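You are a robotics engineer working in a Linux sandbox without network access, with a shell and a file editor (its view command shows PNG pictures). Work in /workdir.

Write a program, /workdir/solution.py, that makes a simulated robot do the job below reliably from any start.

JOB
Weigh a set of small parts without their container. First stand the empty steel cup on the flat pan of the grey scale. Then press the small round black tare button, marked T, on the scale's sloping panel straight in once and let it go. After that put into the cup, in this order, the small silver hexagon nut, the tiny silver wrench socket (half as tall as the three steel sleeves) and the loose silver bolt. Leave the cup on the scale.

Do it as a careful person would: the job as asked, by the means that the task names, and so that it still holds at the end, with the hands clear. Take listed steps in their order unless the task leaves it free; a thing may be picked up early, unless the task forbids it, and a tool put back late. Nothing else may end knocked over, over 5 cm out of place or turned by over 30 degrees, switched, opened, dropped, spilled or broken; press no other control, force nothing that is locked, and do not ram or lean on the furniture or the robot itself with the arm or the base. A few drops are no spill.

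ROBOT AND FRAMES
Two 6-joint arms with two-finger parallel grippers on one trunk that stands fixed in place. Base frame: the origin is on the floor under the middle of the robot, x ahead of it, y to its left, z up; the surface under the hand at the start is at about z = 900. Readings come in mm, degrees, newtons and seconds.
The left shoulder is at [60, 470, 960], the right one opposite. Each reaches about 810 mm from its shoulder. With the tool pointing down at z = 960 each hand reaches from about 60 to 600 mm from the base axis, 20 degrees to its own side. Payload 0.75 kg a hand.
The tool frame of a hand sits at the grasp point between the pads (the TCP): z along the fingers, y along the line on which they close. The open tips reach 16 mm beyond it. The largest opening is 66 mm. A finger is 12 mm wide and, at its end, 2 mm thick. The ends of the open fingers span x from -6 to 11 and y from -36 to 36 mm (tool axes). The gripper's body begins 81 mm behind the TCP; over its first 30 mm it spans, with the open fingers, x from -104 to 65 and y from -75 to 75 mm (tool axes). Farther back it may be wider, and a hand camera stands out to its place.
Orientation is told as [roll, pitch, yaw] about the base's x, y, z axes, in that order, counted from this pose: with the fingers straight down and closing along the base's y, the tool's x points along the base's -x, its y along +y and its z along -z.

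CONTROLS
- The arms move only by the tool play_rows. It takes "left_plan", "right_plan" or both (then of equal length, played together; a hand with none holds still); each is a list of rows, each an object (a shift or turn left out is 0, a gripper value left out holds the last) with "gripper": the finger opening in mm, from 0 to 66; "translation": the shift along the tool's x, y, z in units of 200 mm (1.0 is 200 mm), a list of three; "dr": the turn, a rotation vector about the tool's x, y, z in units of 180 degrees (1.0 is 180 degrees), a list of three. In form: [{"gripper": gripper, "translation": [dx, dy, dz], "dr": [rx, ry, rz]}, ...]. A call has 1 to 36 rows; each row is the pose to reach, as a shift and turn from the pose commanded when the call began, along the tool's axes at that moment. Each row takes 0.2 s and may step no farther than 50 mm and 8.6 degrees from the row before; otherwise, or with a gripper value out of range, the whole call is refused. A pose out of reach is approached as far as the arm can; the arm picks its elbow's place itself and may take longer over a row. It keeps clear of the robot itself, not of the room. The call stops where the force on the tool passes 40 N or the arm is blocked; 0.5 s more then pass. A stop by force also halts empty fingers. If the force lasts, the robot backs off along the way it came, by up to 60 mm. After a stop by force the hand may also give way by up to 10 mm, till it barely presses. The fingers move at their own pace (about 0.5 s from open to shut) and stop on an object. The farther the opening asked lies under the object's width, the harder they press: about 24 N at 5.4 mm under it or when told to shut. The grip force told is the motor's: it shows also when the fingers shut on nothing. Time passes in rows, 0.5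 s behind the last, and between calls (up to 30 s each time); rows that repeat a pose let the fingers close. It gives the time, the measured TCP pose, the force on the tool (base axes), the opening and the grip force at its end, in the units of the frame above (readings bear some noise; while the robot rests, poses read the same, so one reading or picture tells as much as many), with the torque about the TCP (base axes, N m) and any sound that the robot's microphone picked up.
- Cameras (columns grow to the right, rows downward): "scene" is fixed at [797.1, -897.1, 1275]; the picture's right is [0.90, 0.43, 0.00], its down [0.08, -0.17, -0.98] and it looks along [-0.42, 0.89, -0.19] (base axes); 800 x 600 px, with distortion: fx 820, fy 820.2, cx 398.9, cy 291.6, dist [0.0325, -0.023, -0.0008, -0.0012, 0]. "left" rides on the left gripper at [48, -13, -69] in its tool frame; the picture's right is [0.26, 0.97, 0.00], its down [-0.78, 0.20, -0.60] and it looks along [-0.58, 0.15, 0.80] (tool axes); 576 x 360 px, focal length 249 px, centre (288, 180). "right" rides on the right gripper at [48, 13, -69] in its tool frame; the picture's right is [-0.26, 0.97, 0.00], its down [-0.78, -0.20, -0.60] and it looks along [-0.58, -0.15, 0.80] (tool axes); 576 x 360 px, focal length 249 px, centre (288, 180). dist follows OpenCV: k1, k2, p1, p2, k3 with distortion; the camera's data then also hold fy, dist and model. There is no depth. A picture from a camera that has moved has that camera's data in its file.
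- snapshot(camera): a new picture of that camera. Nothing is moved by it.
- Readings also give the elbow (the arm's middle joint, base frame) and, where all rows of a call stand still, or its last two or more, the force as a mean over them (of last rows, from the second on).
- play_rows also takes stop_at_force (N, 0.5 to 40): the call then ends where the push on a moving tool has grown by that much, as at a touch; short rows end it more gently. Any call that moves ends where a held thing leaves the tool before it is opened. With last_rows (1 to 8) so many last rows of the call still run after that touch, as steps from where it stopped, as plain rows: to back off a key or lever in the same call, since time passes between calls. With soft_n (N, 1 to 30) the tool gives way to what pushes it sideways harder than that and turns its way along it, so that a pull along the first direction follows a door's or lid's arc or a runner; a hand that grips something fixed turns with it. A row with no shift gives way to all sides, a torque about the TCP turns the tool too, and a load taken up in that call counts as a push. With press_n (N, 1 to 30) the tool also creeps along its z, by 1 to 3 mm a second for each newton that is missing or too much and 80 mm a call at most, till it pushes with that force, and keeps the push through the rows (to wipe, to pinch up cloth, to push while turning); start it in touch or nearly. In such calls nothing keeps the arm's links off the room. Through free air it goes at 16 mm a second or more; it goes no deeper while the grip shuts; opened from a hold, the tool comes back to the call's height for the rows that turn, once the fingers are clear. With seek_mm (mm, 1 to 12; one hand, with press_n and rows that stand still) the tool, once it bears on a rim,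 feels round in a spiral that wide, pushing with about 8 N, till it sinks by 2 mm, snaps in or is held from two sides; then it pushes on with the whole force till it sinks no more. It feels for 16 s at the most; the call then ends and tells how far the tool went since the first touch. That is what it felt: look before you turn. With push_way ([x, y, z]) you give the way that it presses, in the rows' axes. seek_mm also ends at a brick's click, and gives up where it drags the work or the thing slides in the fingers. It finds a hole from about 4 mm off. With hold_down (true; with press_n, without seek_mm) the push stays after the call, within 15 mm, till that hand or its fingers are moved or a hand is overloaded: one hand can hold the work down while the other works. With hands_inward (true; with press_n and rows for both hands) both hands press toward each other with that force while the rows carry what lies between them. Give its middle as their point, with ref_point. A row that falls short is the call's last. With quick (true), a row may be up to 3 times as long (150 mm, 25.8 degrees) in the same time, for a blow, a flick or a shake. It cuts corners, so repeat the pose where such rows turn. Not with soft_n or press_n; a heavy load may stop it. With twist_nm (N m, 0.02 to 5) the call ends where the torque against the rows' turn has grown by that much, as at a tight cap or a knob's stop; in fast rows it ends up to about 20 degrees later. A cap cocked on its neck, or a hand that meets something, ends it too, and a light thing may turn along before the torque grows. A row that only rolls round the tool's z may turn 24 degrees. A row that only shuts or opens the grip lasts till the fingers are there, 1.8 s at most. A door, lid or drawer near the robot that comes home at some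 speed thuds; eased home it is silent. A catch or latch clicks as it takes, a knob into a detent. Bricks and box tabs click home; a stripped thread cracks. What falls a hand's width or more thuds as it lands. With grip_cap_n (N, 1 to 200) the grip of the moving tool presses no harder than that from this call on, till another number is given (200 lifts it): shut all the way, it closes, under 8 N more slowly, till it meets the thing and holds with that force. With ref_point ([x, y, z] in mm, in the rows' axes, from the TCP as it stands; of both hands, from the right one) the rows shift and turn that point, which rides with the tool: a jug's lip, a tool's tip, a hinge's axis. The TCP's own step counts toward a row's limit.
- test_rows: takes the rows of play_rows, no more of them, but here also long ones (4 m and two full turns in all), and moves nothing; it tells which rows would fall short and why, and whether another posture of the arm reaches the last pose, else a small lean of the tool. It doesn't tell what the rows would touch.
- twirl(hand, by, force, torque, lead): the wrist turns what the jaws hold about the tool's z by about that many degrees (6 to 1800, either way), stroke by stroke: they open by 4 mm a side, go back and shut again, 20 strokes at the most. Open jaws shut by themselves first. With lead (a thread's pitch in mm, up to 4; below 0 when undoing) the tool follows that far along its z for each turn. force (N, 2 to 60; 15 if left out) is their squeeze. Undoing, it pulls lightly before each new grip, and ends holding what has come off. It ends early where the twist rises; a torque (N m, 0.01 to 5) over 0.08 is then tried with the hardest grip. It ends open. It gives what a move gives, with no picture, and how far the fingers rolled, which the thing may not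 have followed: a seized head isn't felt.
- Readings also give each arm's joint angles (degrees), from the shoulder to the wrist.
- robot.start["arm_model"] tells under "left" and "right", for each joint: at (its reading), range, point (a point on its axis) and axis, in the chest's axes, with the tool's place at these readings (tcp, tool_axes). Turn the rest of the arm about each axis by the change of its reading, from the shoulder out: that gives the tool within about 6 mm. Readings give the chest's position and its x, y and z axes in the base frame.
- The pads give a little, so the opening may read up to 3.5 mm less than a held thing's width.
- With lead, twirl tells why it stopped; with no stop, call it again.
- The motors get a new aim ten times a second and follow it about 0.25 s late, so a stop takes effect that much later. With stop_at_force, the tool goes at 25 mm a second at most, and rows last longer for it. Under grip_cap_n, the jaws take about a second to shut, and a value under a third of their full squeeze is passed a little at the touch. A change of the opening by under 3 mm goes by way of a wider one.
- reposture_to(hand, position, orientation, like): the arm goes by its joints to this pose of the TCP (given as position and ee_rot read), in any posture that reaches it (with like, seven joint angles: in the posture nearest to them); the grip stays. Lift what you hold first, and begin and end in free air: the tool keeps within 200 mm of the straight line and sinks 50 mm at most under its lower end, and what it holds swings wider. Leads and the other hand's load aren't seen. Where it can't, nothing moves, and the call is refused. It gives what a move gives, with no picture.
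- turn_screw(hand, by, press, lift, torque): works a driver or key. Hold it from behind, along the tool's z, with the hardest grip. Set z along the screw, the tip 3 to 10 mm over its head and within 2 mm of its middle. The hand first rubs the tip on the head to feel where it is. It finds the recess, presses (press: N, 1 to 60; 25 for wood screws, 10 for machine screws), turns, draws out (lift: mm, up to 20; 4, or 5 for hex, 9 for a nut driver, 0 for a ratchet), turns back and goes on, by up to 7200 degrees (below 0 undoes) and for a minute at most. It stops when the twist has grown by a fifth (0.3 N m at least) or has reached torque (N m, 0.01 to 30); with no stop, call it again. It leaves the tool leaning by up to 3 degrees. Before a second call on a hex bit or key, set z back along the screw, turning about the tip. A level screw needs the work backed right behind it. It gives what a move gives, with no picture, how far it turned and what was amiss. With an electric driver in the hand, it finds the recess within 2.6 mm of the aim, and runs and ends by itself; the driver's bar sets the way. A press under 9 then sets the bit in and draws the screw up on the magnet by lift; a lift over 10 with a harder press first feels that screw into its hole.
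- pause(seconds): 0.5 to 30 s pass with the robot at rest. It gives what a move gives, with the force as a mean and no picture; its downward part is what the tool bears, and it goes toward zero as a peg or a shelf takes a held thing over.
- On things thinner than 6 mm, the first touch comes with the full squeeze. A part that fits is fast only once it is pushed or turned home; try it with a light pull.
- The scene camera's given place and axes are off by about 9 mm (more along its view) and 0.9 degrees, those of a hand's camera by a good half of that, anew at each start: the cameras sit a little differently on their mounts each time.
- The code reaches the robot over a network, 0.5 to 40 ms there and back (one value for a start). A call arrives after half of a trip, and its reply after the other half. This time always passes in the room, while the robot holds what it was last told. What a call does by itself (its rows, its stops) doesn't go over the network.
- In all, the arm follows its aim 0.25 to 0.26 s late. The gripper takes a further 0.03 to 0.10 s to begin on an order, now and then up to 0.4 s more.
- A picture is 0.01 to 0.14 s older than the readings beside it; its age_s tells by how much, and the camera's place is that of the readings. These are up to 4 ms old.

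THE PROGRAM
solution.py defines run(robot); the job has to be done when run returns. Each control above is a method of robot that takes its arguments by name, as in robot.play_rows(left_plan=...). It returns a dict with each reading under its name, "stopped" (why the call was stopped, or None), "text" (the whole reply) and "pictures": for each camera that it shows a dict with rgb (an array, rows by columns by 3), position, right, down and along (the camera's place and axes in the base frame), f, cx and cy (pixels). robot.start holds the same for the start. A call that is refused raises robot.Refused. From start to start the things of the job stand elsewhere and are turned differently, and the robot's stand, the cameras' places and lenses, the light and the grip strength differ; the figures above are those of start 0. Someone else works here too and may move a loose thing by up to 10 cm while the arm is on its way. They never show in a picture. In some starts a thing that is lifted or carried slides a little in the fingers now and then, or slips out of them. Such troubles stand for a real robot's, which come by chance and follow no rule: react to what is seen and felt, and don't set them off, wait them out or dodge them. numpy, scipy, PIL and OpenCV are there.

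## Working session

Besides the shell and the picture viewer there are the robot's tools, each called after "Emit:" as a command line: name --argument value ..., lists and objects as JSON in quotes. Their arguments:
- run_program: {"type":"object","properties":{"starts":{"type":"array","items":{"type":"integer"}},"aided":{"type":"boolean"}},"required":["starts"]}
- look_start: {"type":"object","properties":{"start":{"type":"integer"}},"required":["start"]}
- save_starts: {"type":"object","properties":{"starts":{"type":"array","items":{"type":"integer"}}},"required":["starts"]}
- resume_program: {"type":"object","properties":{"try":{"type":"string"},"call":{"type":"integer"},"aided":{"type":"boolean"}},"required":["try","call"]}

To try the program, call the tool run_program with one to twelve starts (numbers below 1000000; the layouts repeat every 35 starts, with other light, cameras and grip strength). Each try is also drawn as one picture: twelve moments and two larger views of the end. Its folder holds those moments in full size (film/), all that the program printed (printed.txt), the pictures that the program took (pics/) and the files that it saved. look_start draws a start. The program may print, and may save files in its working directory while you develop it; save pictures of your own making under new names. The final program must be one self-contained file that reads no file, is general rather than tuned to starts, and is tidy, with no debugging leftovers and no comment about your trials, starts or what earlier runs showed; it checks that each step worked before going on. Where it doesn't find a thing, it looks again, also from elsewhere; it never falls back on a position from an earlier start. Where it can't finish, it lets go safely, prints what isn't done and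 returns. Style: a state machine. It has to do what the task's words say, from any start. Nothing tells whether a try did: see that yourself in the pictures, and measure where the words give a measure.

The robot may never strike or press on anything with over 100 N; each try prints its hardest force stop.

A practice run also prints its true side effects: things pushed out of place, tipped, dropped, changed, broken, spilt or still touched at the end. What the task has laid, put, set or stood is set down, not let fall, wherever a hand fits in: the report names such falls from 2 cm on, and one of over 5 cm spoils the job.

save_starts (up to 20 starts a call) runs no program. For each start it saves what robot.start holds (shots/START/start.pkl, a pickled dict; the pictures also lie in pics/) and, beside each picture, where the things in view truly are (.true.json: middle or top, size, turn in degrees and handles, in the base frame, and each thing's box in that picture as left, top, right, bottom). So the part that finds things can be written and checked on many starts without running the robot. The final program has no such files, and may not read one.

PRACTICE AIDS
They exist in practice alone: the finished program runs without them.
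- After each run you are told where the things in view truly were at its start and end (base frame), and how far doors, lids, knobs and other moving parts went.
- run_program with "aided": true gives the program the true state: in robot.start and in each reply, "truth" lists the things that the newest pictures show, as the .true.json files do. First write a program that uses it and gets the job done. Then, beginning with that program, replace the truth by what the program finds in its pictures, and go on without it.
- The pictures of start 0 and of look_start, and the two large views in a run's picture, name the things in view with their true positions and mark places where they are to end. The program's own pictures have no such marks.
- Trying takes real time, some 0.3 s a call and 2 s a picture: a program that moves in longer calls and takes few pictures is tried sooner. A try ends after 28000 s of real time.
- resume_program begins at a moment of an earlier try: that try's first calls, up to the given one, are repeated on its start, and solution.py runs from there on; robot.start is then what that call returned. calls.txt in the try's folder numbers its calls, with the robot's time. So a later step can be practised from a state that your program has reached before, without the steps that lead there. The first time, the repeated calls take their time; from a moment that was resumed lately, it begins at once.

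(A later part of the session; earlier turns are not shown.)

```bash
cd /workdir && ls && cat build.sh && wc -l src/*.py && ./build.sh && cat src/g_job.py
```

```text
__pycache__
all.txt
au.py
build.sh
cal.pkl
crops.py
dev
dr.py
ds.py
ed.py
fing.py
fing2.py
k.py
lk.py
mont.py
mounts.pkl
pics
runs
shots
snaps.py
solution.py
src
start0
t1.py
t10.py
t11.py
t12.py
t13.py
t14.py
t15.py
t16.py
t17.py
t18.py
t19.py
t2.py
t20.py
t21.py
t22.py
t23.py
t24.py
t3.py
t4.py
t5.py
t6.py
t7.py
t8.py
t9.py
tl.py
tr.sh
vt.py
#!/bin/bash
cd /workdir
cat src/*.py | grep -v '# DEV$' > k.py
if [ "$1" = final ]; then cp k.py solution.py; else cat src/*.py dev/hooks.py $1 > solution.py; fi
python3 -m py_compile solution.py && wc -l k.py
    9 src/a_head.py
   73 src/b_kin.py
  287 src/c_vision.py
  183 src/d_arm.py
  251 src/e_world.py
  163 src/f_plan.py
  361 src/g_job.py
 1327 total
1302 k.py


# --------------------------------------------------------------------------
# The job, as a state machine.
# --------------------------------------------------------------------------

STEPS = {"cup": "stand the cup on the pan", "button": "press the tare button", "nut": "put the nut into the cup",
         "socket": "put the socket into the cup", "bolt": "put the bolt into the cup"}
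CRUISE_Z = 1100.0
VIEWPOINTS = {"right": [(530, -170), (460, -40), (340, 0), (330, -170)],
              "left": [(340, 380), (310, 220), (310, 40), (440, 20), (520, 130), (450, 250)]}
OUTER_VIEWPOINTS = {"right": [(560, -80), (450, -280)], "left": [(590, 190), (630, 280)]}
SLANTED_VIEWPOINTS = [(430, 130), (290, 60), (290, 260)]
SHARED_PLACES = grid(range(300, 481, 20), range(-60, 81, 20), [BENCH_Z])  # where both arms reach
BENCH_MIDDLE = SHARED_PLACES.mean(axis=0)[:2]
RELAY_COST, HOPELESS_COST = 35.0, 250.0
MOST_SETBACKS = 16  # in one step


class State(Enum):
    SURVEY = auto()
    CHOOSE = auto()
    SEARCH = auto()
    APPROACH = auto()
    GRASP = auto()
    RELAY = auto()
    STAND_CUP = auto()
    TARE = auto()
    FILL = auto()
    CHECK = auto()
    RECOVER = auto()
    WITHDRAW = auto()
    DONE = auto()


class Job:
    """Each state is the method of its name, and gives the next state or raises a Setback."""

    def __init__(self, robot):
        self.robot = robot
        self.left, self.right = Arm(robot, "left"), Arm(robot, "right")
        self.world = World([self.left, self.right])
        self.arm = self.left
        self.todo, self.setbacks, self.rounds = list(STEPS), 0, 0
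        self.plan = self.load = None
        self.zero = self.shown = None  # the display with the pan empty, and after the last step
        self.unchecked = False  # a step is made, but the display not yet read

    def run(self):
        state = State.SURVEY
        while state is not State.DONE:
            trace("=====", state, self.todo)  # DEV
            try:
                state = getattr(self, state.name.lower())()
            except (Setback, self.robot.Refused) as trouble:
                print(f"{state.name.lower()}: {trouble}")
                trace("Setback", trouble)  # DEV
                self.setbacks += 1
                state = State.RECOVER if self.setbacks < MOST_SETBACKS + 4 else State.DONE
        if self.todo:
            print("Not done: " + "; ".join(STEPS[name] for name in self.todo))

    # ---- shared moves ----

    def park(self):
        arm = self.arm
        arm.travel(np.r_[arm.shoulder[:2] + [250, 0], CRUISE_Z + 50, 15, 0, 60 * np.sign(arm.shoulder[1])], CRUISE_Z)

    def use(self, arm):
        """Only one arm is over the work at a time."""
        if arm is not self.arm:
            self.park()
            self.arm = arm
        return arm

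    def look_from(self, arm, pose):
        self.use(arm).travel(pose, CRUISE_Z)
        if not self.load and arm.gap < OPEN - 2:
            arm.grip(OPEN)
        return Look(arm)

    def look_down(self, arm, place, z=CRUISE_Z):
        return self.look_from(arm, np.r_[place, z, 30, 0, 160 * np.sign(arm.shoulder[1])])

    def read_display(self):
        axes = turn(2, self.world.scale[3]) @ turn(1, -60) @ FINGERS_DOWN
        place = self.world.from_scale(DISPLAY_X - 250, SCALE_COLUMN[0, 1], DISPLAY_Z - 80)
        return self.world.display(self.look_from(self.left, self.left.pose_of(place, axes)))

    def new_shift(self):
        """A shift for the viewpoints, so that each round of looks is made from elsewhere."""
        self.rounds += 1
        return polygon(35 * (self.rounds > 1), 7)[3 * self.rounds % 7, :2]

    def sweep(self, around, level):
        """Looks at a place, then at its surroundings, then at the rest of its level."""
        world, shift = self.world, self.new_shift()
        arms = sorted(world.arms, key=lambda arm: length(around - arm.shoulder[:2]) - 120 * (arm is self.arm))
        first = self.left if level == PAN_Z else arms[0]
        middle = around - 40 * unit(around - first.shoulder[:2])
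        stands = [(first, place) for place in (middle - shift, *(middle + polygon(80, 5)[1:, :2]))]
        if level == BENCH_Z:
            stands += [(arm, place) for arm in arms for place in VIEWPOINTS[arm.side] + OUTER_VIEWPOINTS[arm.side]]
        for arm, place in stands:
            place = np.maximum(place + shift, [290, -np.inf])
            if outside(world.in_scale(np.r_[place, 0]), SCALE_COLUMN) > 90:
                yield self.look_down(arm, place, max(level + 150, CRUISE_Z - 10))

    def find(self, name, around, level):
        """Look for a thing till the looks are sure of it or are used up; each setback widens the search."""
        fits = []
        for look in self.sweep(around, level):
            fits += self.world.strays(name, look, level, around, 220 + 30 * self.setbacks)
            if self.world.identify(fits, 1.3 * SURE):
                return True
        return self.world.identify(fits)

    def miss(self, name, trouble):
        """The fingers have failed at a mark: the thing is to be sought anew."""
        self.world.misses.append(self.world.marks[name])
        self.world.lose(name)
        raise Setback(f"the fingers {trouble} the {name}")

    def check_hold(self):
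        if not self.arm.holds:
            raise Setback(f"the {self.load.name} is not in the fingers")

    def carry(self, pose):
        """Bring the load to a pose; to the pan it comes from the side, away from the button."""
        world, arm, stations = self.world, self.arm, [pose]
        here, there = world.in_scale(np.array([arm.goal[:3], pose[:3]]))
        if outside(there, SCALE_PAN) < 0 < outside(here, SCALE_PAN):
            side = SCALE_BODY[0, 1] + np.sign(here[1] - there[1]) * (SCALE_BODY[1, 1] + 50)
            stations.insert(0, np.r_[world.from_scale(SCALE_PAN[0, 0] - 40, side, arm.goal[2]), pose[3:]])
        arm.move(*plan_carry(world, arm, self.load, stations))
        self.check_hold()

    def set_down(self, spots, costs=0.0):
        """Stand the load at one of the spots, let go, and see that it is there."""
        world, arm, load = self.world, self.arm, self.load
        cost, _, pose = plan_setting(world, arm, load, spots, costs)
        trace("setting", cost, pose)  # DEV
        if cost > HOPELESS_COST:
            raise Setback(f"there is no room to set the {load.name} down")
        self.carry(arm.backed(pose, 0, 24))
        Look(arm)  # DEV
        arm.close_in(arm.backed(pose, 0, 14))
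        arm.move(arm.backed(pose, 0, -3), pace=4)
        self.check_hold()
        Look(arm)  # DEV
        arm.grip(load.grip.opening)
        axes, self.load = arm.axes(pose), None
        place, yaw = pose[:3] + axes @ load.mark, bearing(axes @ load.axes[:, 1]) - 90
        world.marks[load.name] = Mark(UPRIGHT[load.name], np.r_[place[:2], spots[0, 2], yaw])
        arm.move(arm.backed(pose, FAR_LOOK), pace=10)
        arm.grip(OPEN)
        self.confirm(load.name, 30)

    def confirm(self, name, radius):
        """See from where the hand is that a thing is still about where it was marked."""
        if not (self.world.track(name, Look(self.arm), radius) or self.world.marks[name].trusted):
            self.world.lose(name)
            raise Setback(f"the {name} is not where it was")

    # ---- states ----

    def survey(self):
        world = self.world
        if world.scale is None:
            shift = self.new_shift()
            looks = [self.look_down(arm, place + shift) for arm in (self.right, self.left)
                     for place in VIEWPOINTS[arm.side]]
            looks += [self.look_from(self.left, np.r_[place + shift, CRUISE_Z, 5, 0, 20])
                      for place in SLANTED_VIEWPOINTS]
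            world.map_out(looks)
        self.zero = self.shown = self.read_display()
        return State.CHOOSE

    def choose(self):
        if not self.todo or self.setbacks >= MOST_SETBACKS:
            return State.RELAY if self.load else State.WITHDRAW
        name, world = self.todo[0], self.world
        if self.zero is None:
            return State.SURVEY
        if "cup" not in world.marks:
            return State.SEARCH
        if self.unchecked:
            return State.CHECK
        if name == "button":
            return State.TARE
        if self.load and (self.arm is self.right or self.load.attempts > 3):
            return State.RELAY
        if self.load:
            return State.STAND_CUP if name == "cup" else State.FILL
        if name == "cup" and world.cup_stands_on_pan():
            return State.CHECK
        return State.APPROACH if name in world.marks else State.SEARCH

    def search(self):
        """Find a thing that was moved or has fallen. The display tells whether it is on the scale.

        A part that was lost over the cup, is weighed, but does not lie on the pan, is in the cup.
        """
        world = self.world
        name = self.todo[0] if "cup" in world.marks else "cup"
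        around = world.last_seen.get(name, BENCH_MIDDLE)
        near_pan = outside(world.in_scale(np.r_[around, 0]), SCALE_PAN) < 60
        on_pan = name not in self.todo or near_pan and likeness(self.read_display(), self.shown) < SAME_TEXT
        if self.find(name, around, PAN_Z if on_pan else BENCH_Z):
            world.marks[name].trusted = length(world.marks[name].spot[:2] - around) < 4
            return State.CHOOSE
        if on_pan and name != "cup" and length(around - world.marks["cup"].spot[:2]) < 2 * CUP.radius:
            return State.CHECK
        if self.load:  # it may be hiding the cup
            self.look_down(self.arm, BENCH_MIDDLE)
            return State.RELAY
        raise Setback(f"the {name} is not to be seen")

    def approach(self):
        """Bring the open fingers up to the thing, looking twice on the way."""
        name, world = self.todo[0], self.world
        plans = [plan_grasp(world, arm, world.marks[name]) for arm in world.arms]
        trace("plans", *[x for plan in plans for x in (plan.cost, plan.pose)])  # DEV
        plan = min(plans, key=lambda plan: plan.cost + RELAY_COST * (plan.arm is self.right))
        arm, grip, back = plan.arm, GRIPS[world.marks[name].shape], FAR_LOOK
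        for _ in range(6):
            if plan.cost > HOPELESS_COST:
                break
            if back == FAR_LOOK:
                self.use(arm).travel(arm.backed(plan.pose, FAR_LOOK), CRUISE_Z)
                arm.grip(OPEN)
            else:
                arm.grip(grip.opening)
                arm.close_in(arm.backed(plan.pose, 60), arm.backed(plan.pose, NEAR_LOOK))
            self.confirm(name, 20)
            earlier, plan = plan, plan_grasp(world, arm, world.marks[name], plan.pose)
            if plan.cost > HOPELESS_COST or length(plan.pose - earlier.pose) > 12:
                back = FAR_LOOK
            elif back == FAR_LOOK:
                back = NEAR_LOOK
            else:
                self.plan = plan
                return State.GRASP
        self.miss(name, "find no way to")

    def grasp(self):
        name, arm, pose = self.todo[0], self.arm, self.plan.pose
        mark = self.world.marks[name]
        self.world.nudge(name)
        arm.close_in(arm.backed(pose, 26), arm.backed(pose, 9))
        if arm.arrive(pose) > 7:
            self.miss(name, "are held up over")
        arm.grip(0)
        if not arm.holds or abs(arm.gap - GRIPS[mark.shape].width) > 5:
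            self.miss(name, "do not close on")
        self.load = Load(mark, arm)
        Look(arm)  # DEV
        arm.move(arm.backed(pose, 4, 6), arm.backed(pose, 28, 6), pace=8)
        Look(arm)  # DEV
        self.check_hold()
        return State.CHOOSE

    def relay(self):
        """Lay the load on a free piece of the bench, where both arms reach it."""
        shape, world = UPRIGHT[self.load.name], self.world
        room = np.minimum(world.spacing(SHARED_PLACES, shape.name), world.in_scale(SHARED_PLACES)[:, 0] - BENCH_EDGE_X)
        costs = 0.25 * np.maximum(shape.radius + 35 - room, 0)**2 + 0.1 * length(SHARED_PLACES - self.left.shoulder)
        turns = range(0, 360, 180 if shape is BOLT else 15)
        spots = [np.r_[place + shape.height * UP, self.left.outward(place) + yaw]
                 for place in SHARED_PLACES for yaw in turns]
        self.set_down(np.array(spots), np.repeat(costs, len(turns)))
        return State.CHOOSE

    def stand_cup(self):
        place = self.world.from_scale(*(SCALE_PAN[0] - [40, 0]), PAN_Z + CUP.height)
        self.set_down(grid(*place[:, None], range(0, 360, 5)))
        return State.CHOOSE

    def tare(self):
        """Push the shut fingers along the button's axis till it clicks, and draw them back."""
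        arm, world = self.left, self.world
        axes = BUTTON.axes(world.scale[3]) @ FINGERS_DOWN

        def before_button(distance):
            return arm.pose_of(world.marks["button"].spot[:3] - axes @ (FINGERTIP + distance * UP), axes)

        seen = world.track("button", self.look_from(arm, before_button(70)), 25)
        arm.close_in(before_button(28))
        if not (world.track("button", Look(arm), 15) or seen):
            raise Setback("the button is not where it was")
        arm.grip(0)
        arm.close_in(before_button(18), before_button(9))
        self.unchecked = True
        for stroke in (8, 11, 14):
            arm.move(before_button(-stroke), pace=3)
            if "click" in arm.heard:
                break
        arm.move(before_button(12), before_button(50), pace=8)
        return State.CHECK

    def fill(self):
        """Lower the part into the cup and let go of it just over the floor."""
        arm, world, load = self.left, self.world, self.load
        pose = plan_release(world, arm, load)
        over = arm.backed(np.r_[world.marks["cup"].spot[:3], 20, 0, pose[5]], 80)
        self.carry(over)
        expected = world.marks["cup"].spot[:2].copy()
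        self.confirm("cup", 30)
        pose[:2] += world.marks["cup"].spot[:2] - expected
        arm.move(arm.backed(pose, 0, 62))
        arm.close_in(arm.backed(pose, 0, 52), arm.backed(pose, 0, 44), arm.backed(pose, 0, 24))
        if arm.arrive(pose) > 12 + load.attempts:
            load.attempts += 1
            raise Setback(f"the {load.name} does not go into the cup")
        self.check_hold()
        Look(arm)  # DEV
        arm.grip(arm.gap + 7)
        self.load = None
        world.lose(load.name, pose)
        arm.move(arm.backed(pose, 8, 12), pace=5)
        arm.grip(load.grip.width + 14)
        arm.move(arm.backed(pose, 15, 45), over, pace=10)
        arm.grip(OPEN)
        world.nudge("cup")
        self.confirm("cup", 25)
        return State.CHECK

    def check(self):
        """Each step shows on the display: the tare brings back its zero, all else changes it."""
        self.unchecked = True
        name, text = self.todo[0], self.read_display()
        self.unchecked = False
        if likeness(text, self.shown) > (likeness(text, self.zero) if name == "button" else SAME_TEXT):
            if name == "cup":
                self.world.lose(name)
            raise Setback(f"the display does not bear out the step: {STEPS[name]}")
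        self.todo.pop(0)
        self.shown, self.setbacks = text, 0
        return State.CHOOSE

    def recover(self):
        """Take stock of the grip and draw the hand back."""
        arm = self.arm
        arm.move(arm.goal)
        if self.load:
            arm.grip(0)
            if not arm.holds:
                self.world.lose(self.load.name, arm.pose)
                self.load = None
        elif arm.holds:
            arm.grip(arm.gap + 10)
        arm.move(arm.backed(arm.goal, 20, 15), pace=8)
        return State.CHOOSE

    def withdraw(self):
        self.park()
        return State.DONE


def run(robot):
    Job(robot).run()
```

```bash
cd /workdir && cat src/a_head.py src/b_kin.py src/c_vision.py
```

```text
"""Weigh a nut, a socket and a bolt in a steel cup that is first tared on the scale."""

from collections import namedtuple
from enum import Enum, auto

import cv2
import numpy as np
from scipy.optimize import least_squares
from scipy.spatial.transform import Rotation


# --------------------------------------------------------------------------
# Geometry and the arm's kinematics (mm, degrees).
# --------------------------------------------------------------------------

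UPPER_ARM, FOREARM, HAND = 305.9, 300.0, 199.7
WRIST_REACH = 585.0
JOINT_RANGE = np.array([[-172, -180, 0, -172, -102, -172], [172, -12, 163, 172, 123, 172]])
UP = np.array([0.0, 0, 1])
FLANGE = np.array([[0.0, 0, 1], [0, 1, 0], [-1, 0, 0]])
FINGERS_DOWN = np.diag([-1.0, 1, -1])


def turn(axis, degrees):
    """Rotation matrices about the x, y or z axis (0, 1, 2)."""
    angle = np.radians(degrees)
    i, j = (axis + 1) % 3, (axis + 2) % 3
    matrix = np.zeros(np.shape(angle) + (3, 3))
    matrix[..., axis, axis] = 1
    matrix[..., i, i] = matrix[..., j, j] = np.cos(angle)
    matrix[..., j, i] = np.sin(angle)
    matrix[..., i, j] = -np.sin(angle)
    return matrix


def transposed(matrices):
    return np.swapaxes(matrices, -1, -2)


def length(vectors):
    return np.linalg.norm(vectors, axis=-1)


def unit(vectors):
    return vectors / length(vectors)[..., None]


def grid(*values):
    """All combinations of the values, one a row."""
    return np.stack(np.meshgrid(*values, indexing="ij"), -1).reshape(-1, len(values)).astype(float)


def wrap(degrees, period=360.0):
    return (degrees + period / 2) % period - period / 2


def bearing(vectors):
    return np.degrees(np.arctan2(vectors[..., 1], vectors[..., 0]))


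def forward(joints, shoulder):
    """Places and axes of the tool for sets of six joint angles."""
    waist, lift, bend, roll, pitch, twist = np.moveaxis(joints, -1, 0)
    upper = turn(2, waist) @ turn(1, lift)
    fore = upper @ turn(1, bend)
    hand = fore @ turn(0, roll) @ turn(1, pitch) @ turn(0, twist)
    return shoulder + (UPPER_ARM * upper + FOREARM * fore + HAND * hand)[..., 0], hand @ FLANGE


def inverse(place, axes, shoulder):
    """Joint angles, elbow up, for places and axes of the tool."""
    wrist = place - HAND * axes[..., 2] - shoulder
    span = length(wrist)
    bend = np.arccos(np.clip((span**2 - UPPER_ARM**2 - FOREARM**2) / (2 * UPPER_ARM * FOREARM), -1, 1))
    rise = np.arcsin(wrist[..., 2] / span) + np.arctan2(FOREARM * np.sin(bend), UPPER_ARM + FOREARM * np.cos(bend))
    fore = turn(2, bearing(wrist)) @ turn(1, np.degrees(bend - rise))
    rest = transposed(fore) @ axes @ FLANGE.T
    return np.degrees(np.stack([
        np.radians(bearing(wrist)), -rise, bend,
        np.arctan2(rest[..., 1, 0], -rest[..., 2, 0]),
        np.arccos(np.clip(rest[..., 0, 0], -1, 1)),
        np.arctan2(rest[..., 0, 1], rest[..., 0, 2])], -1))


# --------------------------------------------------------------------------
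# Seeing. Things are found by laying their outlines over a picture's edges.
# A spot is [x, y, z, yaw] of a thing's mark.
# --------------------------------------------------------------------------

EDGE, DARK_LEFT, QUIET = range(3)
FAINT_EDGE = 0.015
NEAREST_SEEN = 8.0  # mm before a camera
PANEL_SLOPE = 30.7


def strokes(corners, count, kind=EDGE, wall=0.0):
    """Samples along a path: any edge, one that is darker on its left, or none. A wall may fall from it."""
    corners = np.asarray(corners, float)
    steps = np.diff(corners, axis=0)
    points = corners[:-1, None] + steps[:, None] * ((np.arange(count) + 0.5) / count)[:, None]
    ways = np.repeat(unit(steps), count, axis=0)
    return np.c_[points.reshape(-1, 3), ways, np.tile([kind, wall], (len(ways), 1))]


def polygon(radius, corners, z=0.0):
    angles = np.linspace(0, 2 * np.pi, corners + 1)
    return np.c_[radius * np.cos(angles), radius * np.sin(angles), np.full(corners + 1, z)]


def ring(radius, count, kind=EDGE):
    return strokes(polygon(radius, count), 1, kind)


def arch(x, radius, count):
    """The upper half of a circle round the x axis."""
    return strokes(polygon(radius, 2 * count, x)[:count + 1, [2, 0, 1]], 1)


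def flanks(back, front, radius, count, kind=EDGE):
    """Both sides of a rod along the x axis, with the ground on their left."""
    return np.r_[strokes([[back, radius, 0], [front, radius, 0]], count, kind),
                 strokes([[front, -radius, 0], [back, -radius, 0]], count, kind)]


class Shape:
    """The outline of a thing round its mark, which lies `height` over what it rests on.

    The mark is the middle of its top or rim, or of a lying part's axis. A lying thing's axis runs along x.
    It is sought at each of `yaws` in steps of `stride` mm, and fitted to edges blurred by `blur` mm.
    """

    def __init__(self, name, outline, height, yaws=(0,), blur=0.5, stride=1.2, lying=False, slope=0.0):
        outline = np.vstack(outline)
        self.points, self.ways, self.kinds, self.walls = outline[:, :3], outline[:, 3:6], outline[:, 6], outline[:, 7]
        self.name, self.height, self.yaws, self.blur, self.stride, self.lying = name, height, yaws, blur, stride, lying
        self.tilt = turn(1, -slope)
        self.radius = length(self.points[self.kinds != QUIET]).max()

    def axes(self, yaw):
        """The thing's own axes; z runs through it, towards its top, mouth or head."""
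        return turn(2, yaw) @ self.tilt @ turn(1, 90 * self.lying)

    def placed(self, spots, eye):
        """Points and directions of the outline at each spot; what lies is rolled to face the eye."""
        axes = turn(2, spots[:, 3]) @ self.tilt
        sight = np.einsum("nij,ni->nj", axes, eye - spots[:, :3])
        points = self.points
        if self.walls.any():
            points = points - ((sight @ np.cross(self.ways, UP).T > 0) * self.walls)[..., None] * UP
        if self.lying:
            axes = axes @ turn(0, np.degrees(np.arctan2(-sight[:, 1], sight[:, 2])))
        return spots[:, None, :3] + points @ transposed(axes), self.ways @ transposed(axes)


LETTER_T = [[5, 4, 0], [5, -4, 0], [3, -4, 0], [3, -1.1, 0], [-4.2, -1.1, 0],
            [-4.2, 1.1, 0], [3, 1.1, 0], [3, 4, 0], [5, 4, 0]]
NUT_PROFILE = [(-9.6, -8.5), (-4.8, 0), (4.8, 0), (9.6, -8.5)]

BUTTON = Shape("button", [strokes(polygon(8.45, 24), 1, DARK_LEFT, wall=3.5), strokes(LETTER_T, 2, DARK_LEFT),
                          strokes(polygon(14, 12, -3.5), 1, QUIET)], 66.0, range(-40, 41, 20), slope=PANEL_SLOPE)
SLEEVE = Shape("sleeve", [ring(17, 24), ring(10.5, 18), ring(13.7, 12, QUIET)], 55.0, stride=2.0)
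CUP = Shape("cup", [ring(35.35, 36), ring(33.4, 36), ring(41, 18, QUIET)], 50.0, stride=2.2)
NUT = Shape("nut", [ring(4.1, 16, DARK_LEFT), strokes(polygon(9.6, 6, -0.7), 4), ring(6.5, 12, QUIET)],
            8.0, (0, 20, 40))
SOCKET = Shape("socket", [ring(8.9, 24), strokes(polygon(7.2, 6), 3), ring(3.6, 12, QUIET)],
               28.0, (0, 20, 40), blur=0.4, stride=1.0)
BOLT = Shape("bolt", [flanks(-26, 18, 3.4, 8, DARK_LEFT),
                      strokes([[-28.6, -2.6, 4], [-28.6, 2.6, 4]], 4, DARK_LEFT),
                      strokes([[28.7, 5, 8], [28.7, -5, 8]], 4, DARK_LEFT),
                      *[strokes([[22.2, 4 * side, 8], [22.2, 8 * side, 6]], 2) for side in (-1, 1)],
                      flanks(-44, -35, 3.4, 2, QUIET), flanks(38, 47, 3.4, 2, QUIET)],
             8.5, range(0, 180, 10), blur=1.2, stride=3.0, lying=True)
BOLT_IN_GLARE = Shape("bolt", [flanks(18, -26, 4.8, 8, DARK_LEFT), flanks(22.5, 28.5, 9, 2),
                               strokes([[-29, 3, 3], [-29, -3, 3]], 3), strokes([[28.7, -6, 6], [28.7, 6, 6]], 4),
                               *[strokes([[22.2, 5.5 * side, 3], [22.2, 8.5 * side, 3]], 2) for side in (-1, 1)],
                               flanks(-44, -35, 4.8, 2, QUIET), flanks(38, 47, 4.8, 2, QUIET)],
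                      8.5, range(0, 180, 10), blur=0.6, stride=3.0, lying=True)
TIPPED_SOCKET = Shape("socket", [flanks(-13, 13, 8.7, 7), arch(-14, 8.7, 8), arch(14, 8.7, 8),
                                 flanks(-30, -22, 8.7, 2, QUIET), flanks(22, 30, 8.7, 2, QUIET)],
                      8.9, range(0, 180, 12), blur=0.7, stride=2.0, lying=True)
TIPPED_NUT = Shape("nut", [*[strokes([[x, 3.9 * side, z] for x, z in NUT_PROFILE], 3) for side in (-1, 1)],
                           *[strokes([[x, -3.5, z], [x, 3.5, z]], 3) for x, z in NUT_PROFILE],
                           strokes(polygon(21, 12, -8.5), 1, QUIET)], 17.0, range(0, 180, 12))

UPRIGHT = {shape.name: shape for shape in (BUTTON, CUP, NUT, SOCKET, BOLT)}
TIPPED = {shape.name: shape for shape in (TIPPED_NUT, TIPPED_SOCKET)}


def sample(image, pixels):
    """Values of an image at pixels [..., count, 2]."""
    flat = pixels.reshape(-1, pixels.shape[-2], 2).astype(np.float32)
    return cv2.remap(image, flat, None, cv2.INTER_LINEAR).reshape(pixels.shape[:-1] + image.shape[2:])


def climb(merit, start, steps, rounds=14):
    """Pattern search for the top of merit(rows); `steps` holds one first step a row."""
    pattern = grid(*[[0, -1, 1]] * len(steps)) @ steps
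    best = np.array(start, float)
    for _ in range(rounds):
        choice = np.argmax(merit(best + pattern))
        best = best + pattern[choice]
        pattern = pattern * (0.9 if choice else 0.5)
    return best


class View:
    """A picture with its camera's place, and with the pixels that the fingers leave free."""

    def __init__(self, picture, eye, axes, free=None):
        self.rgb, self.eye, self.axes = picture["rgb"], eye, axes
        self.focal, self.centre = picture["f"], np.array([picture["cx"], picture["cy"]]) - 0.5
        grey = self.rgb.mean(axis=2).astype(np.float32)
        self.free = np.ones_like(grey) if free is None else free
        self.grey = np.log(grey + 0.5 * np.median(grey[self.free > 0]) + 1)
        self.cache = {}

    def project(self, points):
        local = (points - self.eye) @ self.axes
        return local[..., :2] / np.maximum(local[..., 2:], 1.0) * self.focal + self.centre

    def on_level(self, pixels, z):
        rays = np.c_[(pixels - self.centre) / self.focal, np.ones(len(pixels))] @ self.axes.T
        return self.eye + rays * ((z - self.eye[2]) / np.minimum(rays[:, 2:], -1e-3))

    def pixels_per_mm(self, point):
        return self.focal / max((point - self.eye) @ self.axes[:, 2], 40.0)

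    def colourful(self):
        """Where the picture is far from the grey of steel and bench."""
        tint = np.diff(np.log(cv2.blur(self.rgb, (7, 7)) + 20.0), axis=2)
        return length(tint - np.median(tint[self.free > 0], axis=0)) > 0.45

    def shows_plain(self, points):
        """Whether the picture shows each point, and nothing there but an even grey."""
        plain = cv2.dilate(length(self.gradient(1.0)[..., :2]), np.ones((7, 7))) < 2.3 * FAINT_EDGE
        plain &= (self.free > 0) & ~self.colourful()
        rows, columns = np.clip(self.project(points)[:, ::-1], 0, np.subtract(plain.shape, 1)).astype(int).T
        return plain[rows, columns] & (unit(self.eye - points)[:, 2] > 0.55)

    def gradient(self, blur):
        blur = round(max(blur, 0.6), 1)
        if blur not in self.cache:
            down, right = np.gradient(cv2.GaussianBlur(self.grey, (0, 0), blur))
            self.cache[blur] = np.dstack([right * self.free, down * self.free, self.free])
        return self.cache[blur]

    def edges(self, points, ways, kinds, blur):
        """The picture's slope across and along each sample of an outline, and whether it shows."""
        pixels = self.project(points)
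        way = self.project(points + 0.1 * ways) - pixels
        way /= np.hypot(way[..., :1], way[..., 1:]) + 1e-9
        right, down, shown = np.moveaxis(sample(self.gradient(blur), pixels), -1, 0)
        across = down * way[..., 0] - right * way[..., 1]
        return np.where(kinds == DARK_LEFT, across, np.abs(across)), right * way[..., 0] + down * way[..., 1], shown

    def match(self, shape, spots, blur):
        """How well (up to 1) the picture's edges follow the outline at each spot."""
        across, along, shown = self.edges(*shape.placed(spots, self.eye), shape.kinds, blur)
        drawn = shape.kinds != QUIET
        unrest = across[:, ~drawn].sum(axis=1) / np.maximum(shown[:, ~drawn].sum(axis=1), 1)
        floor = FAINT_EDGE**2 + unrest[:, None]**2
        agreement = (across * np.abs(across) - along**2) / (across**2 + along**2 + floor)
        return agreement[:, drawn].mean(axis=1) / np.maximum(shown[:, drawn].mean(axis=1), 0.65 if shape is CUP else 1)

    def refine(self, shape, spot):
        """The best spot near the given one, and its match."""
        scale = self.pixels_per_mm(spot[:3])
        blur, step = shape.blur * scale, max(0.45 * shape.stride, 0.8 / scale)
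        steps = np.array([[step, 0, 0, 0], [0, step, 0, 0], [0, 0, 0, np.degrees(step / shape.radius)]])

        def strength(spots):
            across, along, _ = self.edges(*shape.placed(spots, self.eye), shape.kinds, blur)
            return np.sqrt(np.maximum(across - 0.5 * np.abs(along), 0) + FAINT_EDGE) @ (shape.kinds != QUIET)

        best = climb(strength, spot, steps if len(shape.yaws) > 1 else steps[:2])
        return best, self.match(shape, best[None], blur)[0]

    def search(self, shape, z, wanted, count=3):
        """The best [(spot, match)] with the mark at height z, among the places that are wanted."""
        height, width = self.grey.shape
        stride = max(1.2, shape.stride * self.focal / max(1.15 * (self.eye[2] - z), 80.0))
        pixels = grid(np.arange(0, width, stride), np.arange(0, height, stride))
        places = self.on_level(pixels, z)
        sight = unit(self.eye - places)
        cells = tuple(pixels.astype(int).T[::-1])
        keep = wanted(places) & (sight @ shape.tilt[:, 2] > 0.55) & (sight[:, 2] > 0.3) & ~self.colourful()[cells]
        if not keep.any():
            return []
        scale = self.pixels_per_mm(np.median(places[keep], axis=0))
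        blur = 0.5 * shape.stride * scale
        if shape is not CUP:
            slope = length(self.gradient(blur)[..., :2])
            busy = cv2.GaussianBlur(np.float32(slope > FAINT_EDGE), (0, 0), 7 * scale) * self.free
            keep &= busy[cells] > 0.25
        places = places[keep]
        if not len(places):
            return []
        matches = np.array([
            np.concatenate([self.match(shape, np.c_[batch, np.full(len(batch), yaw)], blur)
                            for batch in np.array_split(places, len(places) // 400 + 1)])
            for yaw in shape.yaws])
        best, found = matches.max(axis=0), []
        while len(found) < count and best.max() > 0.15:
            index = best.argmax()
            yaw = shape.yaws[matches[:, index].argmax()]
            fits = [self.refine(shape, np.r_[places[index], yaw + half]) for half in (0, 180)[:1 + (shape is BOLT)]]
            found.append(max(fits, key=lambda fit: fit[1]))
            best[length(places - places[index]) < 5] = 0
        return sorted(found, key=lambda fit: -fit[1])


def finger_edges(gap, side, back):
    """Points, `back` mm from a finger's end, on its four long edges: front inner and outer, then the rear ones."""
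    back = np.asarray(back, float)
    return np.array([np.c_[x, side * (gap / 2 + y), 14.5 - back]
                     for x in (7.85 + 0.203 * back, -1.8 - 0.368 * back)
                     for y in (0.101 * back, 2.43 + 0.426 * np.minimum(back, 60))])


def knuckle(gap, side):
    """Corners of the bulge at a finger's root, on the camera's side."""
    return np.array([[x, side * (gap / 2 + y), z] for y in (5, 29)
                     for x, z in ((19, -38), (34, -57), (37, -63), (36, -69), (0, -71))], float)


def free_pixels(picture, mount, gap):
    """1 where the camera sees past the fingers, else 0."""
    view = View(picture, *mount)
    hidden = np.zeros(view.grey.shape, np.uint8)
    for side in (-1, 1):
        for solid in (finger_edges(gap, side, [0, 85]).reshape(-1, 3), knuckle(gap, side)):
            points = np.linspace(solid, solid[:, None], 20).reshape(-1, 3)
            points = points[(points - view.eye) @ view.axes[:, 2] > NEAREST_SEEN]
            if len(points):
                cv2.fillConvexPoly(hidden, cv2.convexHull(view.project(points).astype(np.int32)), 1)
    hidden[[0, -1]] = hidden[:, [0, -1]] = 1
    return np.float32(1 - cv2.dilate(hidden, np.ones((7, 7), np.uint8)))


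def fit_mount(picture, mount, gap):
    """The camera's true place and axes on the hand, from where its picture shows the open fingers."""
    lines = []
    for side in (-1, 1):
        edges = finger_edges(gap, side, [0, 2, 34, 55])
        lines += [strokes(edges[1, [1, 2]], 14), strokes(edges[2, [1, 3]], 14), strokes(edges[[0, 2], 0], 8)[1:-1]]
    points, ways = np.hsplit(np.vstack(lines)[:, :6], 2)
    view = View(picture, *mount)
    shifts = grid(range(-14, 15), range(-14, 15), np.arange(-27, 28, 1.5)) @ mount[1].T
    strength = np.sqrt(view.edges(points - shifts[:, None], ways, EDGE, 2.0)[0]).mean(axis=1)
    change = np.r_[shifts[strength.argmax()], 0, 0, 0]
    view.grey, view.cache = np.exp(view.grey), {}

    def remount(change):
        view.eye = mount[0] + change[:3]
        view.axes = Rotation.from_rotvec(change[3:], degrees=True).as_matrix() @ mount[1]
        return view.project(points)

    for span in (6, 4, 3, 2):
        pixels = remount(change)
        normals = unit(view.project(points + 0.1 * ways) - pixels)[:, ::-1] * [1, -1]
        offsets = np.arange(-span, span + 0.01, 0.1)
        slopes = sample(view.gradient(0.8), pixels[:, None] + offsets[:, None] * normals[:, None])[..., :2]
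        slopes = np.abs(np.einsum("nki,ni->nk", slopes, normals))
        peaks = np.maximum(slopes - 0.7 * slopes.max(axis=1, keepdims=True), 0) + 1e-9
        seen = pixels + (peaks @ offsets / peaks.sum(axis=1))[:, None] * normals
        change = least_squares(lambda c: np.r_[((remount(c) - seen) * normals).sum(axis=1), c[:3] / 13, c[3:] / 1.2],
                               change, loss="soft_l1", f_scale=0.4).x
    remount(change)
    return view.eye, view.axes
```

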